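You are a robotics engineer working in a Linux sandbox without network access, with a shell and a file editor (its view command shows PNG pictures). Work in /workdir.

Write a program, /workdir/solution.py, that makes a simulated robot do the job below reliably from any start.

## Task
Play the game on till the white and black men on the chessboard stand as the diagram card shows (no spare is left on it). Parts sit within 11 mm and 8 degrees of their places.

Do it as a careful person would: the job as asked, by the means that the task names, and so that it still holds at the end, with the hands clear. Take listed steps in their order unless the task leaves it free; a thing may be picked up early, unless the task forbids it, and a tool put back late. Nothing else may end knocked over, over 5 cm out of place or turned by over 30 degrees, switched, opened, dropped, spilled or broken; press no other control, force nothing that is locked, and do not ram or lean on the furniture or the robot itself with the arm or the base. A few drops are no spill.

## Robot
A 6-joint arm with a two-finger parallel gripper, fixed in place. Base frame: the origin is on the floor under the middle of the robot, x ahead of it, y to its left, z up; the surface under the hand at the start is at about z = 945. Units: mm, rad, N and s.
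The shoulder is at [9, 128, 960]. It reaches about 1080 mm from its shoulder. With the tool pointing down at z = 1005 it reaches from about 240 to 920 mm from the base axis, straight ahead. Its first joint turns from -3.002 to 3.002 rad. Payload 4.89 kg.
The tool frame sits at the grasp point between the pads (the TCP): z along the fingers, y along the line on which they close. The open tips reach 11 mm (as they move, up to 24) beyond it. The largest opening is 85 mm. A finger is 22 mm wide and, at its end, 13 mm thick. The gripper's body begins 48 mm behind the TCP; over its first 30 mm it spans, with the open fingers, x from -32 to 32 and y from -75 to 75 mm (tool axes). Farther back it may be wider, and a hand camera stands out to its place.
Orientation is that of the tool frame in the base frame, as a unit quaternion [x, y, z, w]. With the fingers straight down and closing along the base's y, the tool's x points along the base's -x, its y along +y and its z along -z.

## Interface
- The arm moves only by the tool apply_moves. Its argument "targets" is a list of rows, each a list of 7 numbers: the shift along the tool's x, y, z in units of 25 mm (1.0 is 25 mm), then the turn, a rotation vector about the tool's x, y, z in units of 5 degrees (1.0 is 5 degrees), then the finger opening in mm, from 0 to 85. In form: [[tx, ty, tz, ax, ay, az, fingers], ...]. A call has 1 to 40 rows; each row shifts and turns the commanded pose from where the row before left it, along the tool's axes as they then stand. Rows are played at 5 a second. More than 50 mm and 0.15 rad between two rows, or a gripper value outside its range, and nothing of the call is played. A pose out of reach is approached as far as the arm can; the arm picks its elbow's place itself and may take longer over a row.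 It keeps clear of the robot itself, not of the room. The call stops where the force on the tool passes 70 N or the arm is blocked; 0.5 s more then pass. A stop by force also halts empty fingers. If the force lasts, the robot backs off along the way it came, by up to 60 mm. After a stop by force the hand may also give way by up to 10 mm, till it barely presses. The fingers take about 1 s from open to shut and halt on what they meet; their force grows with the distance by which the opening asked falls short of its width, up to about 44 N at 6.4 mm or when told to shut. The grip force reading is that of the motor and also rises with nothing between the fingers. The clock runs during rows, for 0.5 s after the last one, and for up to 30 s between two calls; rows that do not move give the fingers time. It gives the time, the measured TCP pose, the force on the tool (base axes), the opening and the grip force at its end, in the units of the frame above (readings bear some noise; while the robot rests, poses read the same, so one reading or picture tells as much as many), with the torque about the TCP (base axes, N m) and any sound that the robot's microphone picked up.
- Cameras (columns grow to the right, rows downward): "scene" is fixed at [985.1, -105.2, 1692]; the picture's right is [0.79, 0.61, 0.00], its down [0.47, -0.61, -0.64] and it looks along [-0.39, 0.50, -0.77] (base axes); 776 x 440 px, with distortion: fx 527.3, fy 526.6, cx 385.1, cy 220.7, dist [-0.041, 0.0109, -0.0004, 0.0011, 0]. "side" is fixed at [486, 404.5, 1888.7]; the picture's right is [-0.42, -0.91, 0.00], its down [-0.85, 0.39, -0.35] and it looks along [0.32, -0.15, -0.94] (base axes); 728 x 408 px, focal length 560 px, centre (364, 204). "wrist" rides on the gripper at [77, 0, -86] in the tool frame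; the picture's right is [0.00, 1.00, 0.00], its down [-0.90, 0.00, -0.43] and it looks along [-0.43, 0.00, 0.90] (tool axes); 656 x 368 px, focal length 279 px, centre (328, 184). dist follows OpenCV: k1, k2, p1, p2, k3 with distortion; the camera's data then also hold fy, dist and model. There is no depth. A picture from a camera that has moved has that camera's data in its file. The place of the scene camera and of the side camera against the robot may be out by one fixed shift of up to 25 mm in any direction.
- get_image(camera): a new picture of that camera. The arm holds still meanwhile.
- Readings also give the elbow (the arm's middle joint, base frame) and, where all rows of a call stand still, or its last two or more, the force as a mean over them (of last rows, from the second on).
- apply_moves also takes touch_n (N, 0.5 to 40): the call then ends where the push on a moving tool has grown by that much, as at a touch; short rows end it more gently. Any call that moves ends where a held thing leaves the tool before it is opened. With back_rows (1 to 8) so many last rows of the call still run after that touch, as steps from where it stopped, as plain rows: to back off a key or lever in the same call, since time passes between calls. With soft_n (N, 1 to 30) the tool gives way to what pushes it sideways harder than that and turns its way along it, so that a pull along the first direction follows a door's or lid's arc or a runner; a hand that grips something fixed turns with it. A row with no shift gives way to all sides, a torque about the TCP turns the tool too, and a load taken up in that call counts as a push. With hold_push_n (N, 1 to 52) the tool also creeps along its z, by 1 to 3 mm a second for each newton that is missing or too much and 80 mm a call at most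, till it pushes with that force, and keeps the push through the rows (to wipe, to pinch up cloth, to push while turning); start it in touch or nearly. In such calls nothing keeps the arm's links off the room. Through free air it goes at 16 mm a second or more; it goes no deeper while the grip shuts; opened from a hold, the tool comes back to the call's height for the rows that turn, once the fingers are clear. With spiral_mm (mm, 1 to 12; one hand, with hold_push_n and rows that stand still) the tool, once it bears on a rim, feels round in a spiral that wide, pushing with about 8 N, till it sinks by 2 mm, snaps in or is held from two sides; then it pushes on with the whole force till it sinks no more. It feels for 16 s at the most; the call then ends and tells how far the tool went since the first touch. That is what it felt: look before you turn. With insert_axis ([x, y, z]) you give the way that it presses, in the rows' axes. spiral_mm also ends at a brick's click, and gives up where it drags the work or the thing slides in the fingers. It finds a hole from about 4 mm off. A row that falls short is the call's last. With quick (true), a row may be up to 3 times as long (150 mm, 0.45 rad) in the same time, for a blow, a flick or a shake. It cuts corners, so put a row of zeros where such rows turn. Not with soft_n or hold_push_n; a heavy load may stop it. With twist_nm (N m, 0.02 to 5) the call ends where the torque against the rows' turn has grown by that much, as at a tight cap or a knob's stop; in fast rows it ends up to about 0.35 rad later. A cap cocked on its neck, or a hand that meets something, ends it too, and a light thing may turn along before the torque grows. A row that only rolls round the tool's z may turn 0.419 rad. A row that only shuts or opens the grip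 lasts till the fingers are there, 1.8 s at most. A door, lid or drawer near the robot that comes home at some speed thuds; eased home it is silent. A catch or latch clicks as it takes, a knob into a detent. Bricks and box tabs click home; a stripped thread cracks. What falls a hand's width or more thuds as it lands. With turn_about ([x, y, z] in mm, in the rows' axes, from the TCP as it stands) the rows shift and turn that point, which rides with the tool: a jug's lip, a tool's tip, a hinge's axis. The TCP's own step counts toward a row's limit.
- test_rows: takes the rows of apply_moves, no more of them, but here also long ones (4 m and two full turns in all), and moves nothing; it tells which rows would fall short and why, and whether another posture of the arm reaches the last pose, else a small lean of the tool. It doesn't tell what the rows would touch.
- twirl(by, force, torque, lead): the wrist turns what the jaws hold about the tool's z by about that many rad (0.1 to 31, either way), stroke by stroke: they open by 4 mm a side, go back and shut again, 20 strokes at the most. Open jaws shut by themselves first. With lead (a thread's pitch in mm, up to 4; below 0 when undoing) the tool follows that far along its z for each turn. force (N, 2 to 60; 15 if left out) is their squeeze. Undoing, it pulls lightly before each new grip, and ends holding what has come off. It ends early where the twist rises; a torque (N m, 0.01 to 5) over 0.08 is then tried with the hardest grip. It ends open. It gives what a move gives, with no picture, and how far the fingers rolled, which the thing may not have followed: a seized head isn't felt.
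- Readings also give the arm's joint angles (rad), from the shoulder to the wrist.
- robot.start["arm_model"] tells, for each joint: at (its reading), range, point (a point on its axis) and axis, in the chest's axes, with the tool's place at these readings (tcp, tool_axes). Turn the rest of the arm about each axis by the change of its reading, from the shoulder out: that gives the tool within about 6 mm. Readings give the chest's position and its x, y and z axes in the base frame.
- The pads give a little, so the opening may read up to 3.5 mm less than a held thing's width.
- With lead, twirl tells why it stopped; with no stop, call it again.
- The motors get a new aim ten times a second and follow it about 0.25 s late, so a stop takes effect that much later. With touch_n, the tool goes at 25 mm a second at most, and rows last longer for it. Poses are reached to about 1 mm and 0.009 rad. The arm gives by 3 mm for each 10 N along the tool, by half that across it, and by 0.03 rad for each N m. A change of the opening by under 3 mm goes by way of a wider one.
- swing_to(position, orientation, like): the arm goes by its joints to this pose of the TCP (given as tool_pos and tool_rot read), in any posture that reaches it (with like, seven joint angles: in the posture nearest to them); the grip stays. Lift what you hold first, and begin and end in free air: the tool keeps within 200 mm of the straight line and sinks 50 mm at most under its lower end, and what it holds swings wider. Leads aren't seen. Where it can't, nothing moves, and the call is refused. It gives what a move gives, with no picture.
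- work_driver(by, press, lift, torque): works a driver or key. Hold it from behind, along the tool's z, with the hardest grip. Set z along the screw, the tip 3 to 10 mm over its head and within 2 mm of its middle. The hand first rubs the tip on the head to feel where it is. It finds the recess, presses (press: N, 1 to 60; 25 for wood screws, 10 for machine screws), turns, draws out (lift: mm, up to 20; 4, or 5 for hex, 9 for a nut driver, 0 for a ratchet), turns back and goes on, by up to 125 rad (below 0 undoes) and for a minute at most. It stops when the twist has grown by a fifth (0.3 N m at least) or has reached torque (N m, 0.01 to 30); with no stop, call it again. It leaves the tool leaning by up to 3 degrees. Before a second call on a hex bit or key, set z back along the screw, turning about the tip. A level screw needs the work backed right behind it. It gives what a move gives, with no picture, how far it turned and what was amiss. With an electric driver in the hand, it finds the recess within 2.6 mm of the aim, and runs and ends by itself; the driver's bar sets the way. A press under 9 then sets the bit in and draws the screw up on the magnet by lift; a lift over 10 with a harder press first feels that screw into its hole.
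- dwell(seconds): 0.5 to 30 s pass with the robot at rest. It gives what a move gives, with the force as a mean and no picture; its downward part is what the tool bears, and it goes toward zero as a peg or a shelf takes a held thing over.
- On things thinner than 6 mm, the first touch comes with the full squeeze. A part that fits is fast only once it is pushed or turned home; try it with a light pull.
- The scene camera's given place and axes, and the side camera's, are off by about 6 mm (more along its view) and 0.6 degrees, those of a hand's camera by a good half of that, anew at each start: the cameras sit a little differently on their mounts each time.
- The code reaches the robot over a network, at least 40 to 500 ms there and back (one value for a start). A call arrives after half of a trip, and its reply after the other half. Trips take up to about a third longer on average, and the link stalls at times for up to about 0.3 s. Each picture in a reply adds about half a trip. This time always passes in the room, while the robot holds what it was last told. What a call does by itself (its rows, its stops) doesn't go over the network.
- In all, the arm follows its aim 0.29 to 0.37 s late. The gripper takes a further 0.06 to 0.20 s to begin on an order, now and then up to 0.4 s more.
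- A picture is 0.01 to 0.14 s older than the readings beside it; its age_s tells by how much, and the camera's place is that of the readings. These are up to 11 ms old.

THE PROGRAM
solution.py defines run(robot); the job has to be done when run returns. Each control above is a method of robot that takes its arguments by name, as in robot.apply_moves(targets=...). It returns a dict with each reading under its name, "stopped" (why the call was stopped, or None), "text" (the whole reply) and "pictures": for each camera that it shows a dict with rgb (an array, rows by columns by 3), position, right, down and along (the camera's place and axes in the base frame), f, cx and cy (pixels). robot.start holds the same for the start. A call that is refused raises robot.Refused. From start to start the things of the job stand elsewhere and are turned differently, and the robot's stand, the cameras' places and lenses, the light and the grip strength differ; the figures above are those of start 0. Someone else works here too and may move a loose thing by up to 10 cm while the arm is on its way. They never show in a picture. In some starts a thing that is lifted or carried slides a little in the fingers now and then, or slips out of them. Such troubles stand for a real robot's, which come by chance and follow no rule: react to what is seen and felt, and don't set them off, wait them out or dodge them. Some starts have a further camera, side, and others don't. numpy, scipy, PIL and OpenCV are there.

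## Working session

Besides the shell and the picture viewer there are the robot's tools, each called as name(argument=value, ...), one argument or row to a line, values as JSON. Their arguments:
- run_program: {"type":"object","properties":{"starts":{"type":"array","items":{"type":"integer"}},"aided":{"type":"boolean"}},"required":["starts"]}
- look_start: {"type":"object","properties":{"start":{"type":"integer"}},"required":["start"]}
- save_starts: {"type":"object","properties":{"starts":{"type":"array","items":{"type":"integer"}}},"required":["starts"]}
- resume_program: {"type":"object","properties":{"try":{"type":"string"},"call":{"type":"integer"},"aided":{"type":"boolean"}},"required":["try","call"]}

Start 0 reads:
time: 0.0
tool_pos: [468.6, 307.5, 1189.2]
tool_rot: [0.0, 1.0, 0.0, 0.0]
force: [0.2, 0.1, 0.1]
wrist_torque: [0.04, -0.01, 0.02]
finger_gap: 85.0
finger_force: 0.0
joint angles: [0.38, 0.01, 0.0, 1.442, 1.452, 1.571, 0.38]
elbow: [60.7, 7.6, 1382.1]
chest position: [-0.1, -0.1, 960.0]
chest axes: [[1.0, 0.0, 0.0], [0.0, 1.0, 0.0], [0.0, 0.0, 1.0]]
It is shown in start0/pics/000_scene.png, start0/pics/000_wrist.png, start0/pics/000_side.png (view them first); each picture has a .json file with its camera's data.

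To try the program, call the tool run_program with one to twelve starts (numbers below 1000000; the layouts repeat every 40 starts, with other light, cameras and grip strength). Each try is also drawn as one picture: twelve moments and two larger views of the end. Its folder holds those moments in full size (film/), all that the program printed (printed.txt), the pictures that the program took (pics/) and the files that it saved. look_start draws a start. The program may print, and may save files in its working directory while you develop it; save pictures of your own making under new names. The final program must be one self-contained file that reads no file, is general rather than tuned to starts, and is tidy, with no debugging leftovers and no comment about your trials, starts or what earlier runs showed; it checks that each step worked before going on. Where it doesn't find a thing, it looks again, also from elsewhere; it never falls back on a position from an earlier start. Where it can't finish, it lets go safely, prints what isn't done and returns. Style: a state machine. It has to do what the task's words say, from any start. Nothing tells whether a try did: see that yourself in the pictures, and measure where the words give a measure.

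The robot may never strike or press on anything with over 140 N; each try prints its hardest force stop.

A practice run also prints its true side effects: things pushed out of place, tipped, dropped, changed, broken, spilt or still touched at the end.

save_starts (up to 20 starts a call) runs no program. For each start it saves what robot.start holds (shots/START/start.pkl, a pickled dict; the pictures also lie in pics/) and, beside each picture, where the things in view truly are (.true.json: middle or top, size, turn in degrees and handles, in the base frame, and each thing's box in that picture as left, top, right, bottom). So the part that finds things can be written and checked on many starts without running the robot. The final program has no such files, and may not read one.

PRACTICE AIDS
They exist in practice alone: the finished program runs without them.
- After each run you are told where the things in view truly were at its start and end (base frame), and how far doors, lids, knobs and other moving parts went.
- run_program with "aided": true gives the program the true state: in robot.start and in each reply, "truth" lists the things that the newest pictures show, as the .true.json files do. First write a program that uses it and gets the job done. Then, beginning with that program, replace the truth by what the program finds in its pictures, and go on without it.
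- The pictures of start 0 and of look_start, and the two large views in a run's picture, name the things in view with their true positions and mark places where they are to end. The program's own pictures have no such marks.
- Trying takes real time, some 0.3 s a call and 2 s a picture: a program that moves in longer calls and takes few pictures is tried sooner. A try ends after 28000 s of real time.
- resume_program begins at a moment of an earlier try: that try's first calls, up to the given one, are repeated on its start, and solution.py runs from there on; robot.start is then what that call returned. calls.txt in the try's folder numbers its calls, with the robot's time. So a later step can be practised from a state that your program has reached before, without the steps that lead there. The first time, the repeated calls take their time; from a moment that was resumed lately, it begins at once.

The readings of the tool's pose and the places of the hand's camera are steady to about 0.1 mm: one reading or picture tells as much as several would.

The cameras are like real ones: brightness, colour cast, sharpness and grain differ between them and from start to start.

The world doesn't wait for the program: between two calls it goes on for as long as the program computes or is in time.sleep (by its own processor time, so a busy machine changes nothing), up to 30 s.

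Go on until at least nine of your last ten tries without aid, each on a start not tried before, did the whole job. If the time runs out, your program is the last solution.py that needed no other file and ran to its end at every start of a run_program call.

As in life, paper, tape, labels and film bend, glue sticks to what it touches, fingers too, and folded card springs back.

```bash
cd /workdir; ls -laR . | head -50; cat start0/pics/*.json; nproc; free -g; python3 -c "import cv2, scipy, numpy; print(cv2.__version__, scipy.__version__, numpy.__version__)"; pip list 2>/dev/null
```

```text
.:
total 16
drwxr-xr-x  4 agent agent 4096 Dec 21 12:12 .
drwxr-xr-x 22 root  root  4096 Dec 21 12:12 ..
drwxr-xr-x  2 agent agent 4096 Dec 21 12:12 pics
drwxr-xr-x  3 agent agent 4096 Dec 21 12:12 start0

./pics:
total 8
drwxr-xr-x 2 agent agent 4096 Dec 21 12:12 .
drwxr-xr-x 4 agent agent 4096 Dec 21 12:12 ..

./start0:
total 12
drwxr-xr-x 3 agent agent 4096 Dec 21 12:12 .
drwxr-xr-x 4 agent agent 4096 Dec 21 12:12 ..
drwxr-xr-x 2 agent agent 4096 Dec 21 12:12 pics

./start0/pics:
total 1240
drwxr-xr-x 2 agent agent   4096 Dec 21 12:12 .
drwxr-xr-x 3 agent agent   4096 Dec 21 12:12 ..
-rw-r--r-- 1 agent agent    271 Jan  1  1970 000_scene.json
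-rw-r--r-- 1 agent agent 486896 Jan  1  1970 000_scene.png
-rw-r--r-- 1 agent agent    196 Jan  1  1970 000_side.json
-rw-r--r-- 1 agent agent 441329 Jan  1  1970 000_side.png
-rw-r--r-- 1 agent agent    194 Jan  1  1970 000_wrist.json
-rw-r--r-- 1 agent agent 318027 Jan  1  1970 000_wrist.png
{"position": [985.1, -105.2, 1692.0], "right": [0.7907, 0.6122, 0.0], "down": [0.4714, -0.6089, -0.638], "along": [-0.3905, 0.5045, -0.77], "f": 527.3, "cx": 385.1, "cy": 220.7, "fy": 526.6, "dist": [-0.041, 0.0109, -0.0004, 0.0011, 0], "model": "radial", "age_s": 0.115}{"position": [486.0, 404.5, 1888.7], "right": [-0.4175, -0.9087, 0.0], "down": [-0.8516, 0.3912, -0.349], "along": [0.3171, -0.1457, -0.9371], "f": 560.5, "cx": 364.0, "cy": 204.0, "age_s": 0.134}{"position": [392.2, 307.5, 1274.8], "right": [-0.0006, 1.0, -0.0014], "down": [0.9018, 0.0011, 0.4322], "along": [0.4322, -0.001, -0.9018], "f": 278.6, "cx": 328.0, "cy": 184.0, "age_s": 0.132}2
               total        used        free      shared  buff/cache   available
Mem:               3           0           3           0           0           3
Swap:              0           0           0
4.12.0 1.16.1 2.3.5
```

View /workdir/start0/pics/000_scene.png

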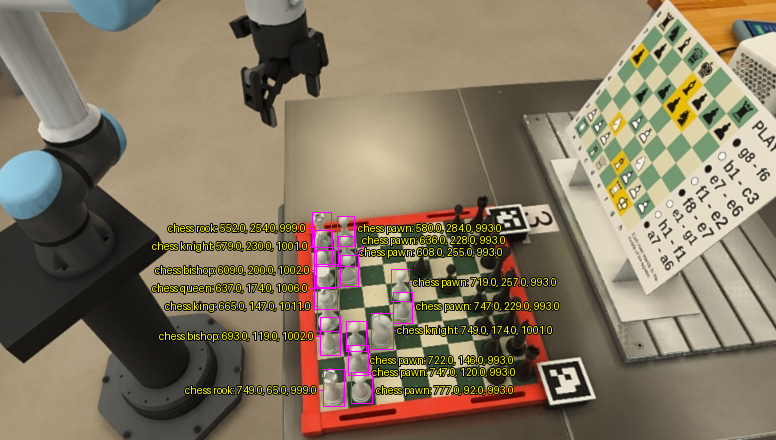

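View /workdir/start0/pics/000_wrist.png

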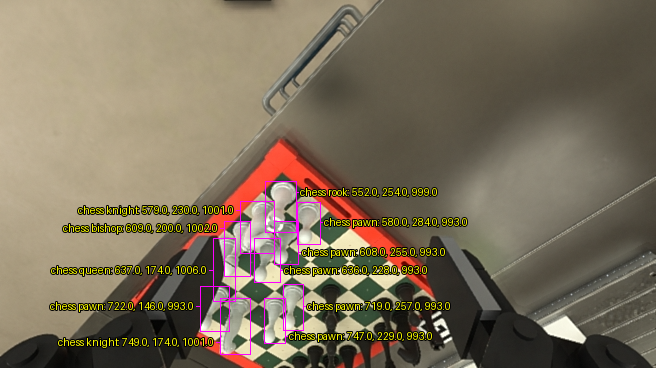

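View /workdir/start0/pics/000_side.png

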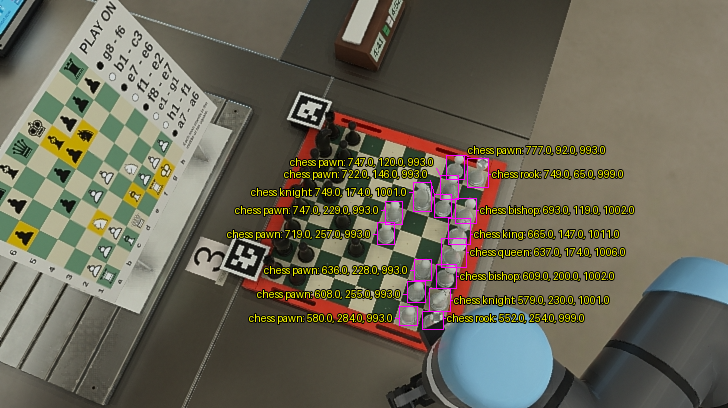

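save_starts(
  starts=[0,1,2,3,4,5,6,7,8,9,10,11,12,13,14,15,16,17,18,19],
)

```text
shots/0: start.pkl, pics/000_scene.true.json, pics/000_wrist.true.json, pics/000_side.true.json
shots/1: start.pkl, pics/000_scene.true.json, pics/000_wrist.true.json, pics/000_side.true.json
shots/2: start.pkl, pics/000_scene.true.json, pics/000_wrist.true.json, pics/000_side.true.json
shots/3: start.pkl, pics/000_scene.true.json, pics/000_wrist.true.json, pics/000_side.true.json
shots/4: start.pkl, pics/000_scene.true.json, pics/000_wrist.true.json, pics/000_side.true.json
shots/5: start.pkl, pics/000_scene.true.json, pics/000_wrist.true.json, pics/000_side.true.json
shots/6: start.pkl, pics/000_scene.true.json, pics/000_wrist.true.json, pics/000_side.true.json
shots/7: start.pkl, pics/000_scene.true.json, pics/000_wrist.true.json, pics/000_side.true.json
shots/8: start.pkl, pics/000_scene.true.json, pics/000_wrist.true.json, pics/000_side.true.json
shots/9: start.pkl, pics/000_scene.true.json, pics/000_wrist.true.json, pics/000_side.true.json
shots/10: start.pkl, pics/000_scene.true.json, pics/000_wrist.true.json, pics/000_side.true.json
shots/11: start.pkl, pics/000_scene.true.json, pics/000_wrist.true.json, pics/000_side.true.json
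shots/12: start.pkl, pics/000_scene.true.json, pics/000_wrist.true.json, pics/000_side.true.json
shots/13: start.pkl, pics/000_scene.true.json, pics/000_wrist.true.json, pics/000_side.true.json
shots/14: start.pkl, pics/000_scene.true.json, pics/000_wrist.true.json, pics/000_side.true.json
shots/15: start.pkl, pics/000_scene.true.json, pics/000_wrist.true.json, pics/000_side.true.json
shots/16: start.pkl, pics/000_scene.true.json, pics/000_wrist.true.json, pics/000_side.true.json
shots/17: start.pkl, pics/000_scene.true.json, pics/000_wrist.true.json, pics/000_side.true.json
shots/18: start.pkl, pics/000_scene.true.json, pics/000_wrist.true.json, pics/000_side.true.json
shots/19: start.pkl, pics/000_scene.true.json, pics/000_wrist.true.json, pics/000_side.true.json
```

```bash
cd /workdir; ls -R shots/0; cat shots/0/pics/000_scene.true.json | head -c 5000; echo; python3 -c "
import pickle
s=pickle.load(open('shots/0/start.pkl','rb'))
for k,v in s.items():
    if k=='pictures':
        for c,p in v.items(): print(c,{a:(b if a!='rgb' else b.shape) for a,b in p.items()})
    else: print(k,repr(v))
"
```

```text
shots/0:
pics
start.pkl

shots/0/pics:
000_scene.json
000_scene.png
000_scene.true.json
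000_side.json
000_side.png
000_side.true.json
000_wrist.json
000_wrist.png
000_wrist.true.json
{"time_s": 0.0, "things": [{"name": "chess rook", "centre": [552.0, 254.0, 999.0], "size": [30.0, 30.0, 71.0], "yaw": -163.0, "tilt": 0, "foot_top_z": [963.0, 1034.0], "box": [312, 212, 331, 247]}, {"name": "chess knight", "centre": [579.0, 230.0, 1001.0], "size": [35.0, 30.0, 77.0], "yaw": 105.0, "tilt": 0, "foot_top_z": [963.0, 1040.0], "box": [314, 230, 332, 266]}, {"name": "chess bishop", "centre": [609.0, 200.0, 1002.0], "size": [30.0, 30.0, 79.0], "yaw": 136.0, "tilt": 0, "foot_top_z": [963.0, 1042.0], "box": [316, 250, 335, 288]}, {"name": "chess queen", "centre": [637.0, 174.0, 1006.0], "size": [32.0, 32.0, 86.0], "yaw": -141.0, "tilt": 0, "foot_top_z": [963.0, 1049.0], "box": [314, 264, 337, 309]}, {"name": "chess king", "centre": [665.0, 147.0, 1011.0], "size": [32.0, 32.0, 97.0], "yaw": -92.0, "tilt": 0, "foot_top_z": [963.0, 1060.0], "box": [317, 287, 339, 331]}, {"name": "chess bishop", "centre": [693.0, 119.0, 1002.0], "size": [30.0, 30.0, 79.0], "yaw": 36.0, "tilt": 0, "foot_top_z": [963.0, 1042.0], "box": [320, 317, 340, 355]}, {"name": "chess rook", "centre": [749.0, 65.0, 999.0], "size": [30.0, 30.0, 71.0], "yaw": -115.0, "tilt": 0, "foot_top_z": [963.0, 1034.0], "box": [323, 369, 344, 406]}, {"name": "chess pawn", "centre": [580.0, 284.0, 993.0], "size": [30.0, 29.0, 60.0], "yaw": -119.0, "tilt": 0, "foot_top_z": [963.0, 1023.0], "box": [337, 216, 354, 246]}, {"name": "chess pawn", "centre": [608.0, 255.0, 993.0], "size": [30.0, 29.0, 60.0], "yaw": 139.0, "tilt": 0, "foot_top_z": [963.0, 1023.0], "box": [338, 236, 355, 266]}, {"name": "chess pawn", "centre": [636.0, 228.0, 993.0], "size": [30.0, 29.0, 60.0], "yaw": -47.0, "tilt": 0, "foot_top_z": [963.0, 1023.0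], "box": [340, 255, 358, 286]}, {"name": "chess pawn", "centre": [722.0, 146.0, 993.0], "size": [30.0, 29.0, 60.0], "yaw": 146.0, "tilt": 0, "foot_top_z": [963.0, 1023.0], "box": [346, 321, 366, 351]}, {"name": "chess pawn", "centre": [747.0, 120.0, 993.0], "size": [30.0, 29.0, 60.0], "yaw": 45.0, "tilt": 0, "foot_top_z": [963.0, 1023.0], "box": [348, 345, 368, 375]}, {"name": "chess pawn", "centre": [777.0, 92.0, 993.0], "size": [30.0, 29.0, 60.0], "yaw": -180.0, "tilt": 0, "foot_top_z": [963.0, 1023.0], "box": [351, 372, 372, 403]}, {"name": "chess knight", "centre": [749.0, 174.0, 1001.0], "size": [35.0, 30.0, 77.0], "yaw": 15.0, "tilt": 0, "foot_top_z": [963.0, 1040.0], "box": [371, 313, 393, 349]}, {"name": "chess pawn", "centre": [719.0, 257.0, 993.0], "size": [30.0, 29.0, 60.0], "yaw": -71.0, "tilt": 0, "foot_top_z": [963.0, 1023.0], "box": [391, 269, 409, 301]}, {"name": "chess pawn", "centre": [747.0, 229.0, 993.0], "size": [30.0, 29.0, 60.0], "yaw": 13.0, "tilt": 0, "foot_top_z": [963.0, 1023.0], "box": [393, 292, 412, 323]}]}
stopped None
text 'time: 0.0\ntool_pos: [468.6, 307.5, 1189.2]\ntool_rot: [0.0, 1.0, 0.0, 0.0]\nforce: [0.2, 0.1, 0.1]\nwrist_torque: [0.04, -0.01, 0.02]\nfinger_gap: 85.0\nfinger_force: 0.0\njoint angles: [0.38, 0.01, 0.0, 1.442, 1.452, 1.571, 0.38]\nelbow: [60.7, 7.6, 1382.1]\nchest position: [-0.1, -0.1, 960.0]\nchest axes: [[1.0, 0.0, 0.0], [0.0, 1.0, 0.0], [0.0, 0.0, 1.0]]'
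time 0.0
tool_pos [468.6, 307.5, 1189.2]
tool_rot [0.0, 1.0, 0.0, 0.0]
force [0.2, 0.1, 0.1]
wrist_torque [0.04, -0.01, 0.02]
finger_gap 85.0
finger_force 0.0
joint angles [0.38, 0.01, 0.0, 1.442, 1.452, 1.571, 0.38]
elbow [60.7, 7.6, 1382.1]
chest position [-0.1, -0.1, 960.0]
chest axes [[1.0, 0.0, 0.0], [0.0, 1.0, 0.0], [0.0, 0.0, 1.0]]
scene {'position': array([ 985.1, -105.2, 1692. ]), 'right': array([0.7907, 0.6122, 0.    ]), 'down': array([ 0.4714, -0.6089, -0.638 ]), 'along': array([-0.3905,  0.5045, -0.77  ]), 'f': 527.3, 'cx': 385.1, 'cy': 220.7, 'fy': 526.6, 'dist': array([-0.041 ,  0.0109, -0.0004,  0.0011,  0.    ]), 'model': 'radial', 'age_s': 0.115, 'rgb': (440, 776, 3)}
wrist {'position': array([ 392.2,  307.5, 1274.8]), 'right': array([-6.0e-04,  1.0e+00, -1.4e-03]), 'down': array([0.9018, 0.0011, 0.4322]), 'along': array([ 0.4322, -0.001 , -0.9018]), 'f': 278.6, 'cx': 328.0, 'cy': 184.0, 'age_s': 0.132, 'rgb': (368, 656, 3)}
side {'position': array([ 486. ,  404.5, 1888.7]), 'right': array([-0.4175, -0.9087,  0.    ]), 'down': array([-0.8516,  0.3912, -0.349 ]), 'along': array([ 0.3171, -0.1457, -0.9371]), 'f': 560.5, 'cx': 364.0, 'cy': 204.0, 'age_s': 0.134, 'rgb': (408, 728, 3)}
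arm_model {'at': [0.37978, 0.01012, 0.0, 1.44217, 1.45229, 1.5708, 0.37978], 'range': [[-2.96706, 2.96706], [-1.65806, 1.95477], [0.0, 0.0], [0.03491, 2.86234], [-1.15192, 4.76475], [-2.96706, 2.96706], [-3.05433, 3.05433]], 'point': [[60.0, 0.0, 0.0], [8.8, 128.2, 0.0], [8.8, 128.2, 0.0], [61.4, 8.1, 425.0], [422.9, 152.4, 471.3], [375.9, 270.3, 471.3], [468.7, 307.4, 371.3]], 'axis': [[0.0, 0.0, 1.0], [-0.3707, 0.9288, 0.0], [0.0, 0.0, 0.0], [-0.3707, 0.9288, 0.0], [0.3707, -0.9288, 0.0], [-0.9288, -0.3707, 0.0], [0.0, 0.0, -1.0]], 'slides': [False, False, False, False, False, False, False], 'tcp': [468.7, 307.4, 229.3], 'tool_axes': [[-1.0, 0.0, 0.0], [0.0, 1.0, 0.0], [0.0, 0.0, -1.0]]}
```

View /workdir/shots/0/pics/000_scene.png

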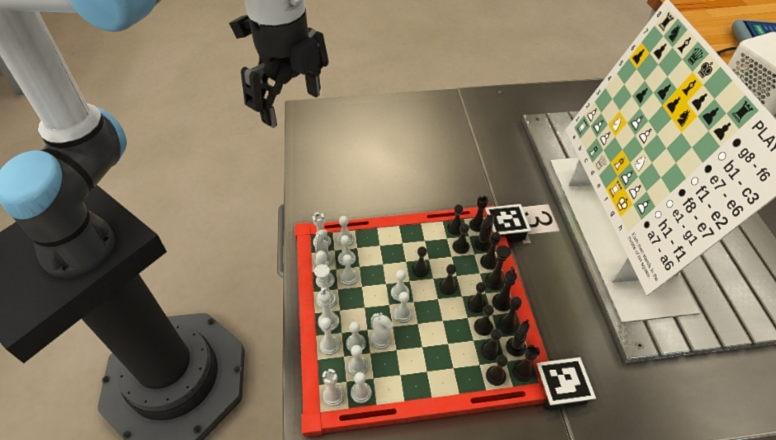

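```bash
cd /workdir; mkdir -p v; cat > mont.py <<'E'
import cv2, numpy as np, sys
def mont(files, out, cols=2, w=776, h=440):
    ims=[]
    for f in files:
        im=cv2.imread(f)
        if im is None: im=np.zeros((h,w,3),np.uint8)
        s=min(w/im.shape[1],h/im.shape[0])
        im=cv2.resize(im,None,fx=s,fy=s,interpolation=cv2.INTER_CUBIC if s>1 else cv2.INTER_AREA)
        c=np.zeros((h,w,3),np.uint8); c[:im.shape[0],:im.shape[1]]=im[:h,:w]
        cv2.putText(c,f[-28:],(4,14),0,0.5,(0,255,255),1)
        ims.append(c)
    while len(ims)%cols: ims.append(np.zeros((h,w,3),np.uint8))
    cv2.imwrite(out,np.vstack([np.hstack(ims[i:i+cols]) for i in range(0,len(ims),cols)]))
if __name__=='__main__':
    mont(sys.argv[3:],sys.argv[1],int(sys.argv[2]))
E
python3 mont.py v/a.png 2 shots/{1,2,3,4,5,6}/pics/000_scene.png; python3 mont.py v/b.png 2 shots/{7,8,9,10,11,12}/pics/000_scene.png; ls shots/*/pics/*side.png | wc -l
```

```text
20
```

View /workdir/v/a.png

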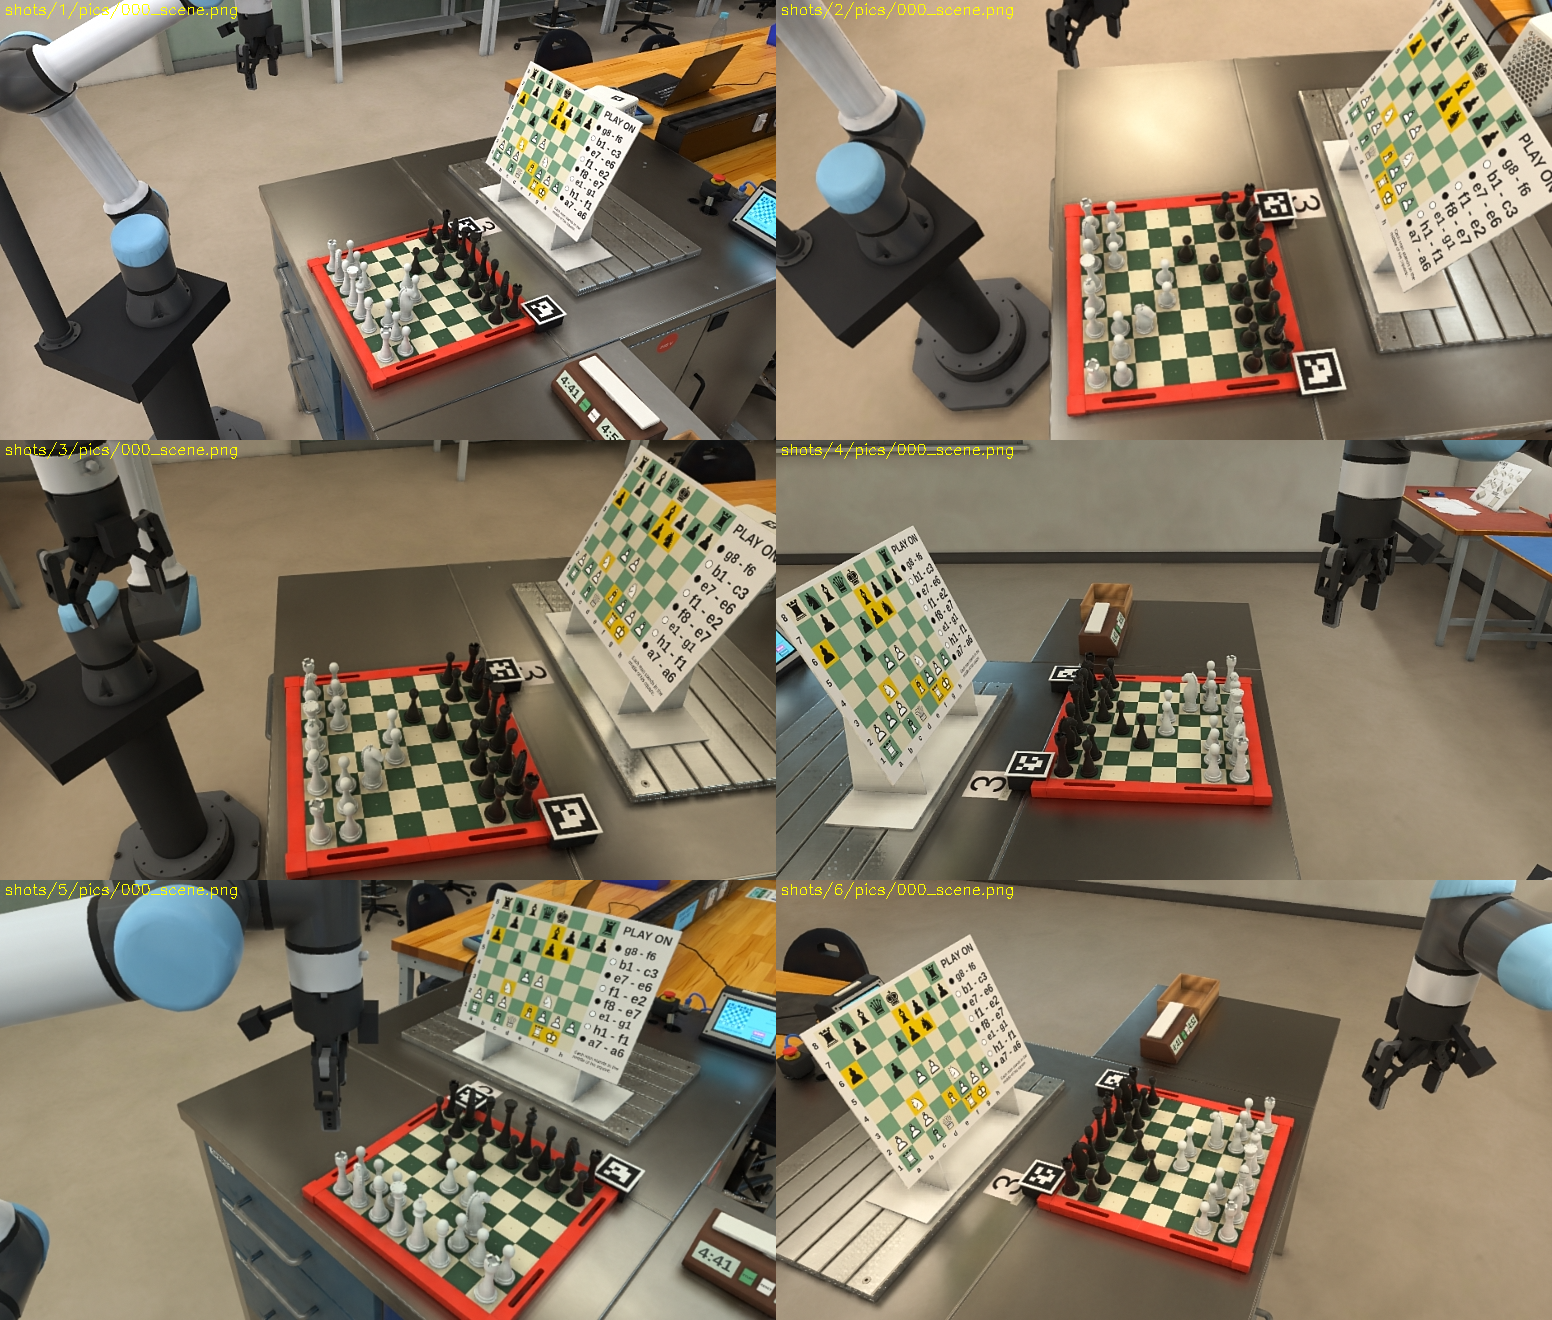

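View /workdir/v/b.png

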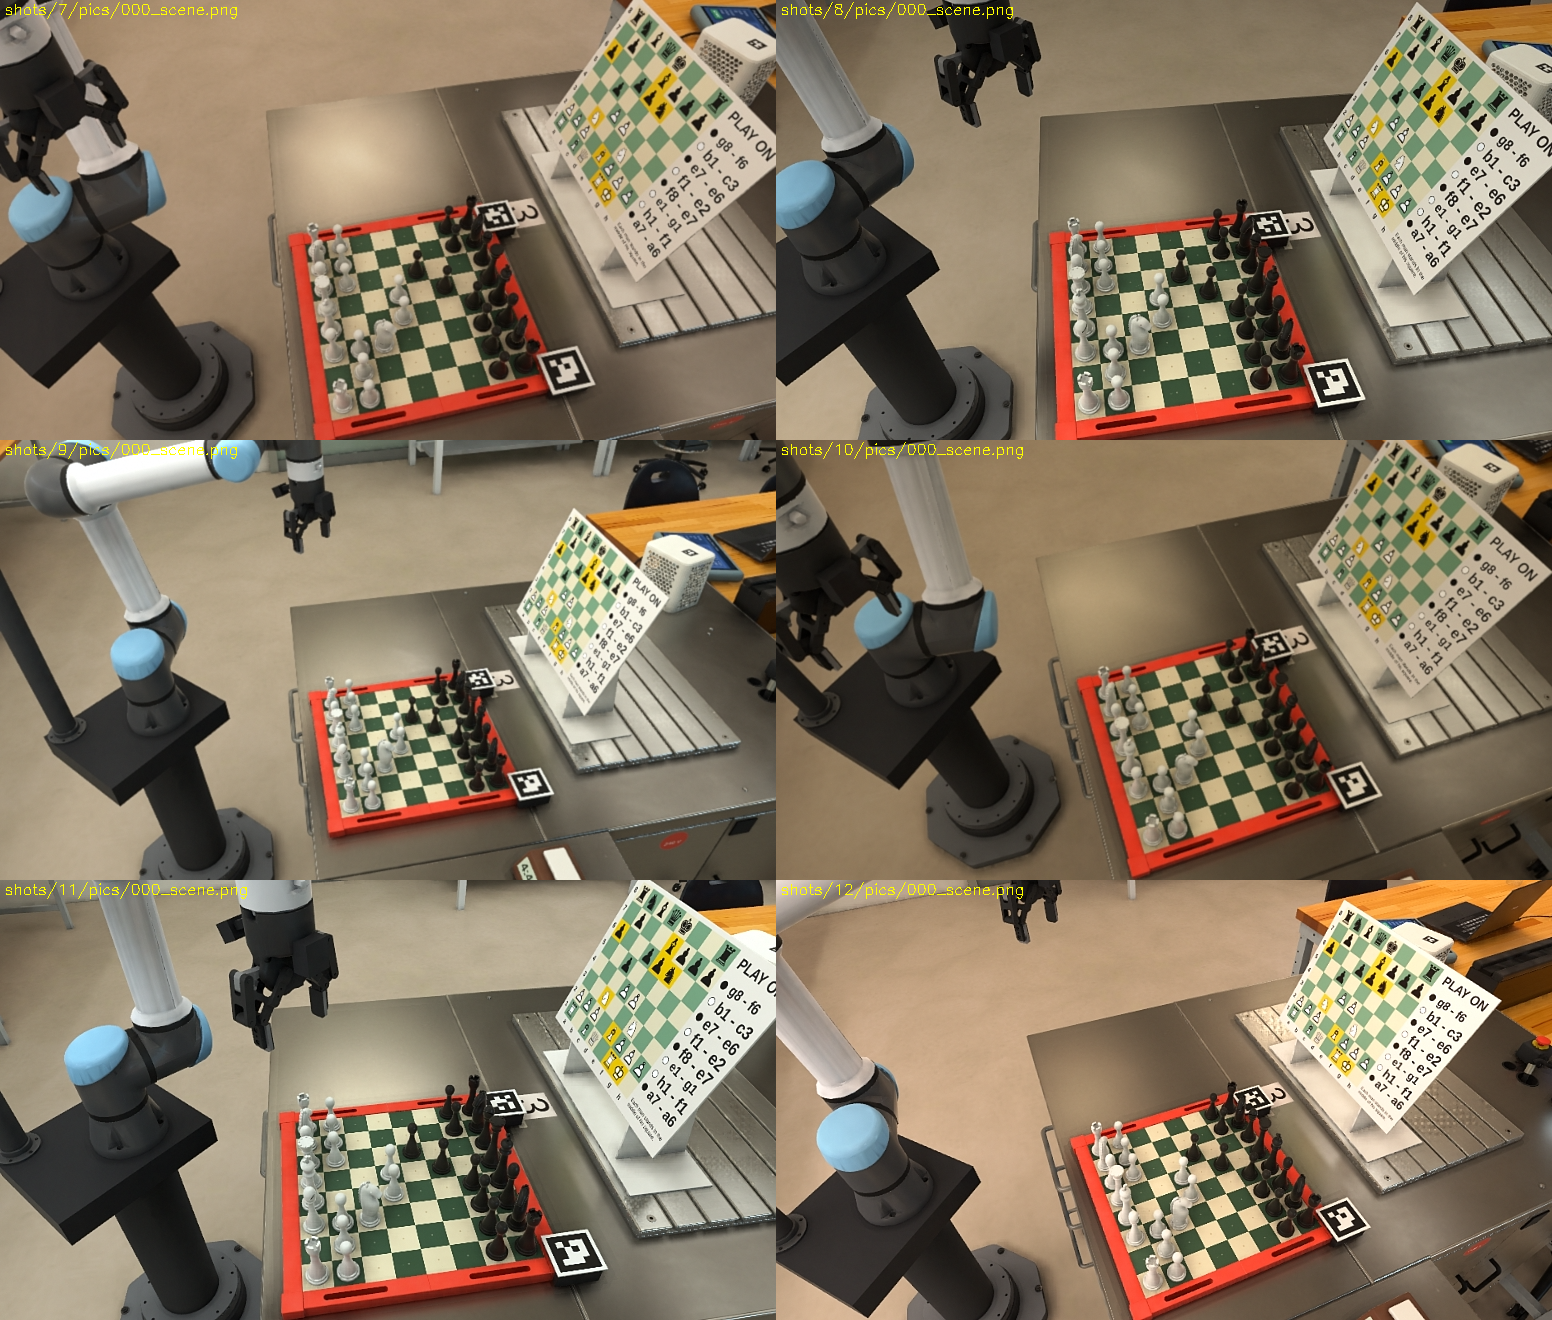

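save_starts(
  starts=[20,21,22,23,24,25,26,27,28,29],
)

```text
shots/20: start.pkl, pics/000_scene.true.json, pics/000_wrist.true.json, pics/000_side.true.json
shots/21: start.pkl, pics/000_scene.true.json, pics/000_wrist.true.json, pics/000_side.true.json
shots/22: start.pkl, pics/000_scene.true.json, pics/000_wrist.true.json, pics/000_side.true.json
shots/23: start.pkl, pics/000_scene.true.json, pics/000_wrist.true.json, pics/000_side.true.json
shots/24: start.pkl, pics/000_scene.true.json, pics/000_wrist.true.json, pics/000_side.true.json
shots/25: start.pkl, pics/000_scene.true.json, pics/000_wrist.true.json, pics/000_side.true.json
shots/26: start.pkl, pics/000_scene.true.json, pics/000_wrist.true.json, pics/000_side.true.json
shots/27: start.pkl, pics/000_scene.true.json, pics/000_wrist.true.json, pics/000_side.true.json
shots/28: start.pkl, pics/000_scene.true.json, pics/000_wrist.true.json, pics/000_side.true.json
shots/29: start.pkl, pics/000_scene.true.json, pics/000_wrist.true.json, pics/000_side.true.json
```

```bash
cd /workdir; python3 - <<'E'
from mont import mont
mont([f'shots/{i}/pics/000_scene.png' for i in range(13,30)],'v/a.png',3,600,340)
import json,pickle,numpy as np
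for i in range(30):
    s=pickle.load(open(f'shots/{i}/start.pkl','rb'))
    th={}
    for c in s['pictures']:
        t=json.load(open(f'shots/{i}/pics/000_{c}.true.json'))
        for x in t['things']: th[(x['name'],tuple(x['centre']))]=x
    r=[x for x in th.values() if x['name']=='chess rook']
    print(i,list(s['pictures']),s['tool_pos'],s['tool_rot'],len(th),[x['centre'] for x in r], set(x['name'] for x in th.values() if 'chess' not in x['name']), s['chest position'], {c:(p['rgb'].shape[:2],p['f'],p.get('model')) for c,p in s['pictures'].items()})
E
```

```text
0 ['scene', 'wrist', 'side'] [468.6, 307.5, 1189.2] [0.0, 1.0, 0.0, 0.0] 16 [[552.0, 254.0, 999.0], [749.0, 65.0, 999.0]] set() [-0.1, -0.1, 960.0] {'scene': ((440, 776), 527.3, 'radial'), 'wrist': ((368, 656), 278.6, None), 'side': ((408, 728), 560.5, None)}
1 ['scene', 'wrist', 'side'] [218.4, 320.7, 1280.2] [0.0, 1.0, 0.0, 0.0] 16 [[481.0, 113.0, 999.0], [678.0, -76.0, 999.0]] set() [0.1, 0.0, 959.9] {'scene': ((440, 776), 565.2, 'radial'), 'wrist': ((368, 656), 278.6, None), 'side': ((408, 728), 334.7, None)}
2 ['scene', 'wrist', 'side'] [345.6, 367.8, 1208.4] [0.0, 1.0, 0.0, 0.0] 16 [[446.0, 219.0, 999.0], [643.0, 30.0, 999.0]] set() [-0.0, 0.1, 960.2] {'scene': ((440, 776), 526.1, 'radial'), 'wrist': ((368, 656), 278.6, None), 'side': ((408, 728), 520.0, None)}
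3 ['scene', 'wrist', 'side'] [464.8, -94.8, 1225.7] [0.0, 1.0, -0.001, 0.0] 16 [[552.0, 113.0, 999.0], [749.0, -76.0, 999.0]] set() [-0.0, -0.1, 960.0] {'scene': ((440, 776), 539.3, 'radial'), 'wrist': ((368, 656), 278.6, None), 'side': ((408, 728), 508.8, None)}
4 ['scene', 'wrist', 'side'] [429.1, 52.6, 1245.7] [0.0, 1.0, 0.0, 0.0] 16 [[517.0, 149.0, 999.0], [713.0, -41.0, 999.0]] set() [-0.1, -0.1, 959.9] {'scene': ((440, 776), 565.2, 'radial'), 'wrist': ((368, 656), 278.6, None), 'side': ((408, 728), 418.8, None)}
5 ['scene', 'wrist', 'side'] [521.4, 204.9, 1199.9] [0.0, 1.0, 0.0, 0.0] 16 [[517.0, 290.0, 999.0], [713.0, 101.0, 999.0]] set() [-0.0, -0.1, 960.0] {'scene': ((440, 776), 531.3, 'radial'), 'wrist': ((368, 656), 278.6, None), 'side': ((408, 728), 307.2, None)}
6 ['scene', 'wrist', 'side'] [468.4, 64.6, 1214.6] [0.0, 1.0, 0.0, 0.0] 16 [[517.0, 290.0, 999.0], [713.0, 101.0, 999.0]] set() [0.0, -0.2, 960.1] {'scene': ((440, 776), 565.2, 'radial'), 'wrist': ((368, 656), 278.6, None), 'side': ((408, 728), 298.2, None)}
7 ['scene', 'wrist', 'side'] [388.4, 7.6, 1294.9] [-0.001, 1.0, 0.0, 0.001] 16 [[517.0, 219.0, 999.0], [713.0, 30.0, 999.0]] set() [-0.0, 0.2, 959.9] {'scene': ((440, 776), 518.2, 'radial'), 'wrist': ((368, 656), 278.6, None), 'side': ((408, 728), 493.1, None)}
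8 ['scene', 'wrist', 'side'] [432.9, 193.3, 1234.5] [0.0, 1.0, 0.0, 0.0] 16 [[517.0, 219.0, 999.0], [713.0, 30.0, 999.0]] set() [-0.0, -0.0, 960.1] {'scene': ((440, 776), 539.0, 'radial'), 'wrist': ((368, 656), 278.6, None), 'side': ((408, 728), 560.5, None)}
9 ['scene', 'wrist', 'side'] [321.7, 348.4, 1212.2] [0.0, 1.0, 0.0, 0.0] 16 [[517.0, 148.0, 999.0], [713.0, -41.0, 999.0]] set() [0.0, -0.1, 959.9] {'scene': ((440, 776), 565.2, 'radial'), 'wrist': ((368, 656), 278.6, None), 'side': ((408, 728), 365.8, None)}
10 ['scene', 'wrist', 'side'] [356.4, -153.7, 1288.2] [0.0, 1.0, 0.0, 0.0] 16 [[517.0, 78.0, 999.0], [713.0, -111.0, 999.0]] set() [0.1, -0.2, 960.0] {'scene': ((440, 776), 501.8, 'radial'), 'wrist': ((368, 656), 278.6, None), 'side': ((408, 728), 508.2, None)}
11 ['scene', 'wrist', 'side'] [551.1, 51.6, 1225.2] [0.0, 1.0, 0.0, 0.0] 16 [[481.0, 113.0, 999.0], [678.0, -76.0, 999.0]] set() [0.1, -0.1, 959.9] {'scene': ((440, 776), 552.1, 'radial'), 'wrist': ((368, 656), 278.6, None), 'side': ((408, 728), 398.4, None)}
12 ['scene', 'wrist', 'side'] [263.2, 398.1, 1270.9] [0.0, 1.0, 0.0, 0.0] 16 [[481.0, 184.0, 999.0], [678.0, -6.0, 999.0]] set() [0.1, -0.1, 960.2] {'scene': ((440, 776), 464.9, 'radial'), 'wrist': ((368, 656), 278.6, None), 'side': ((408, 728), 560.5, None)}
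13 ['scene', 'wrist', 'side'] [485.7, 151.9, 1194.6] [0.0, 1.0, 0.0, 0.0] 16 [[481.0, 184.0, 999.0], [678.0, -6.0, 999.0]] set() [0.0, 0.2, 959.9] {'scene': ((440, 776), 544.6, 'radial'), 'wrist': ((368, 656), 278.6, None), 'side': ((408, 728), 322.9, None)}
14 ['scene', 'wrist', 'side'] [501.5, 207.0, 1213.5] [0.0, 1.0, 0.0, 0.0] 16 [[446.0, 219.0, 999.0], [643.0, 30.0, 999.0]] set() [0.2, -0.2, 960.2] {'scene': ((440, 776), 565.2, 'radial'), 'wrist': ((368, 656), 278.6, None), 'side': ((408, 728), 560.5, None)}
15 ['scene', 'wrist', 'side'] [290.2, 441.7, 1189.4] [0.0, 1.0, 0.001, 0.001] 16 [[552.0, 113.0, 999.0], [749.0, -76.0, 999.0]] set() [-0.1, -0.1, 960.1] {'scene': ((440, 776), 565.2, 'radial'), 'wrist': ((368, 656), 278.6, None), 'side': ((408, 728), 343.0, None)}
16 ['scene', 'wrist', 'side'] [536.9, -161.7, 1203.9] [0.0, 1.0, 0.0, 0.001] 16 [[446.0, 219.0, 999.0], [643.0, 30.0, 999.0]] set() [-0.1, -0.2, 960.1] {'scene': ((440, 776), 561.2, 'radial'), 'wrist': ((368, 656), 278.6, None), 'side': ((408, 728), 560.5, None)}
17 ['scene', 'wrist', 'side'] [314.1, 355.3, 1237.0] [-0.001, 1.0, 0.0, 0.0] 16 [[552.0, 184.0, 999.0], [749.0, -5.0, 999.0]] set() [0.1, 0.1, 959.9] {'scene': ((440, 776), 539.1, 'radial'), 'wrist': ((368, 656), 278.6, None), 'side': ((408, 728), 464.9, None)}
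18 ['scene', 'wrist', 'side'] [429.4, 100.5, 1197.6] [0.0, 1.0, 0.0, 0.0] 16 [[481.0, 184.0, 999.0], [678.0, -5.0, 999.0]] set() [0.2, -0.0, 960.0] {'scene': ((440, 776), 565.2, 'radial'), 'wrist': ((368, 656), 278.6, None), 'side': ((408, 728), 478.6, None)}
19 ['scene', 'wrist', 'side'] [277.1, 483.2, 1191.1] [0.0, 1.0, 0.0, 0.0] 16 [[446.0, 148.0, 999.0], [643.0, -41.0, 999.0]] set() [0.2, 0.1, 959.8] {'scene': ((440, 776), 473.7, 'radial'), 'wrist': ((368, 656), 278.6, None), 'side': ((408, 728), 394.3, None)}
20 ['scene', 'wrist', 'side'] [429.1, -202.4, 1264.6] [0.0, 1.0, 0.0, 0.0] 16 [[481.0, 113.0, 999.0], [678.0, -76.0, 999.0]] set() [-0.2, 0.0, 959.9] {'scene': ((440, 776), 565.2, 'radial'), 'wrist': ((368, 656), 278.6, None), 'side': ((408, 728), 381.3, None)}
21 ['scene', 'wrist', 'side'] [532.5, 135.1, 1200.4] [0.0, 1.0, 0.001, 0.0] 16 [[481.0, 325.0, 999.0], [678.0, 136.0, 999.0]] set() [-0.1, 0.1, 960.0] {'scene': ((440, 776), 565.2, 'radial'), 'wrist': ((368, 656), 278.6, None), 'side': ((408, 728), 516.3, None)}
22 ['scene', 'wrist', 'side'] [468.3, 73.7, 1282.0] [0.0, 1.0, 0.0, 0.0] 16 [[517.0, 290.0, 999.0], [713.0, 101.0, 999.0]] set() [0.1, -0.2, 960.1] {'scene': ((440, 776), 565.2, 'radial'), 'wrist': ((368, 656), 278.6, None), 'side': ((408, 728), 328.2, None)}
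23 ['scene', 'wrist', 'side'] [295.4, 371.2, 1250.8] [-0.001, 1.0, 0.0, 0.001] 16 [[446.0, 290.0, 999.0], [643.0, 101.0, 999.0]] set() [-0.0, -0.1, 959.9] {'scene': ((440, 776), 530.2, 'radial'), 'wrist': ((368, 656), 278.6, None), 'side': ((408, 728), 302.6, None)}
24 ['scene', 'wrist', 'side'] [285.1, 263.5, 1281.8] [-0.001, 1.0, -0.001, 0.001] 16 [[481.0, 255.0, 999.0], [678.0, 65.0, 999.0]] set() [-0.0, 0.1, 960.1] {'scene': ((440, 776), 512.1, 'radial'), 'wrist': ((368, 656), 278.6, None), 'side': ((408, 728), 320.9, None)}
25 ['scene', 'wrist', 'side'] [360.4, 353.8, 1221.9] [0.0, 1.0, 0.0, 0.0] 16 [[446.0, 219.0, 999.0], [643.0, 30.0, 999.0]] set() [-0.0, -0.2, 960.0] {'scene': ((440, 776), 557.3, 'radial'), 'wrist': ((368, 656), 278.6, None), 'side': ((408, 728), 321.0, None)}
26 ['scene', 'wrist', 'side'] [474.3, 10.2, 1273.5] [0.0, 1.0, 0.0, 0.0] 16 [[552.0, 113.0, 999.0], [749.0, -76.0, 999.0]] set() [-0.0, 0.2, 960.1] {'scene': ((440, 776), 544.7, 'radial'), 'wrist': ((368, 656), 278.6, None), 'side': ((408, 728), 560.5, None)}
27 ['scene', 'wrist', 'side'] [333.5, 364.0, 1195.8] [0.0, 1.0, 0.0, 0.0] 16 [[517.0, 78.0, 999.0], [713.0, -112.0, 999.0]] set() [0.0, 0.1, 960.0] {'scene': ((440, 776), 565.2, 'radial'), 'wrist': ((368, 656), 278.6, None), 'side': ((408, 728), 365.2, None)}
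28 ['scene', 'wrist', 'side'] [347.5, 172.7, 1286.5] [0.0, 1.0, 0.0, 0.0] 16 [[481.0, 254.0, 999.0], [678.0, 65.0, 999.0]] set() [-0.1, -0.0, 959.9] {'scene': ((440, 776), 510.2, 'radial'), 'wrist': ((368, 656), 278.6, None), 'side': ((408, 728), 558.7, None)}
29 ['scene', 'wrist', 'side'] [369.3, 285.4, 1228.9] [0.0, 1.0, 0.0, 0.0] 16 [[517.0, 290.0, 999.0], [713.0, 100.0, 999.0]] set() [-0.1, -0.0, 960.2] {'scene': ((440, 776), 565.2, 'radial'), 'wrist': ((368, 656), 278.6, None), 'side': ((408, 728), 560.5, None)}
```

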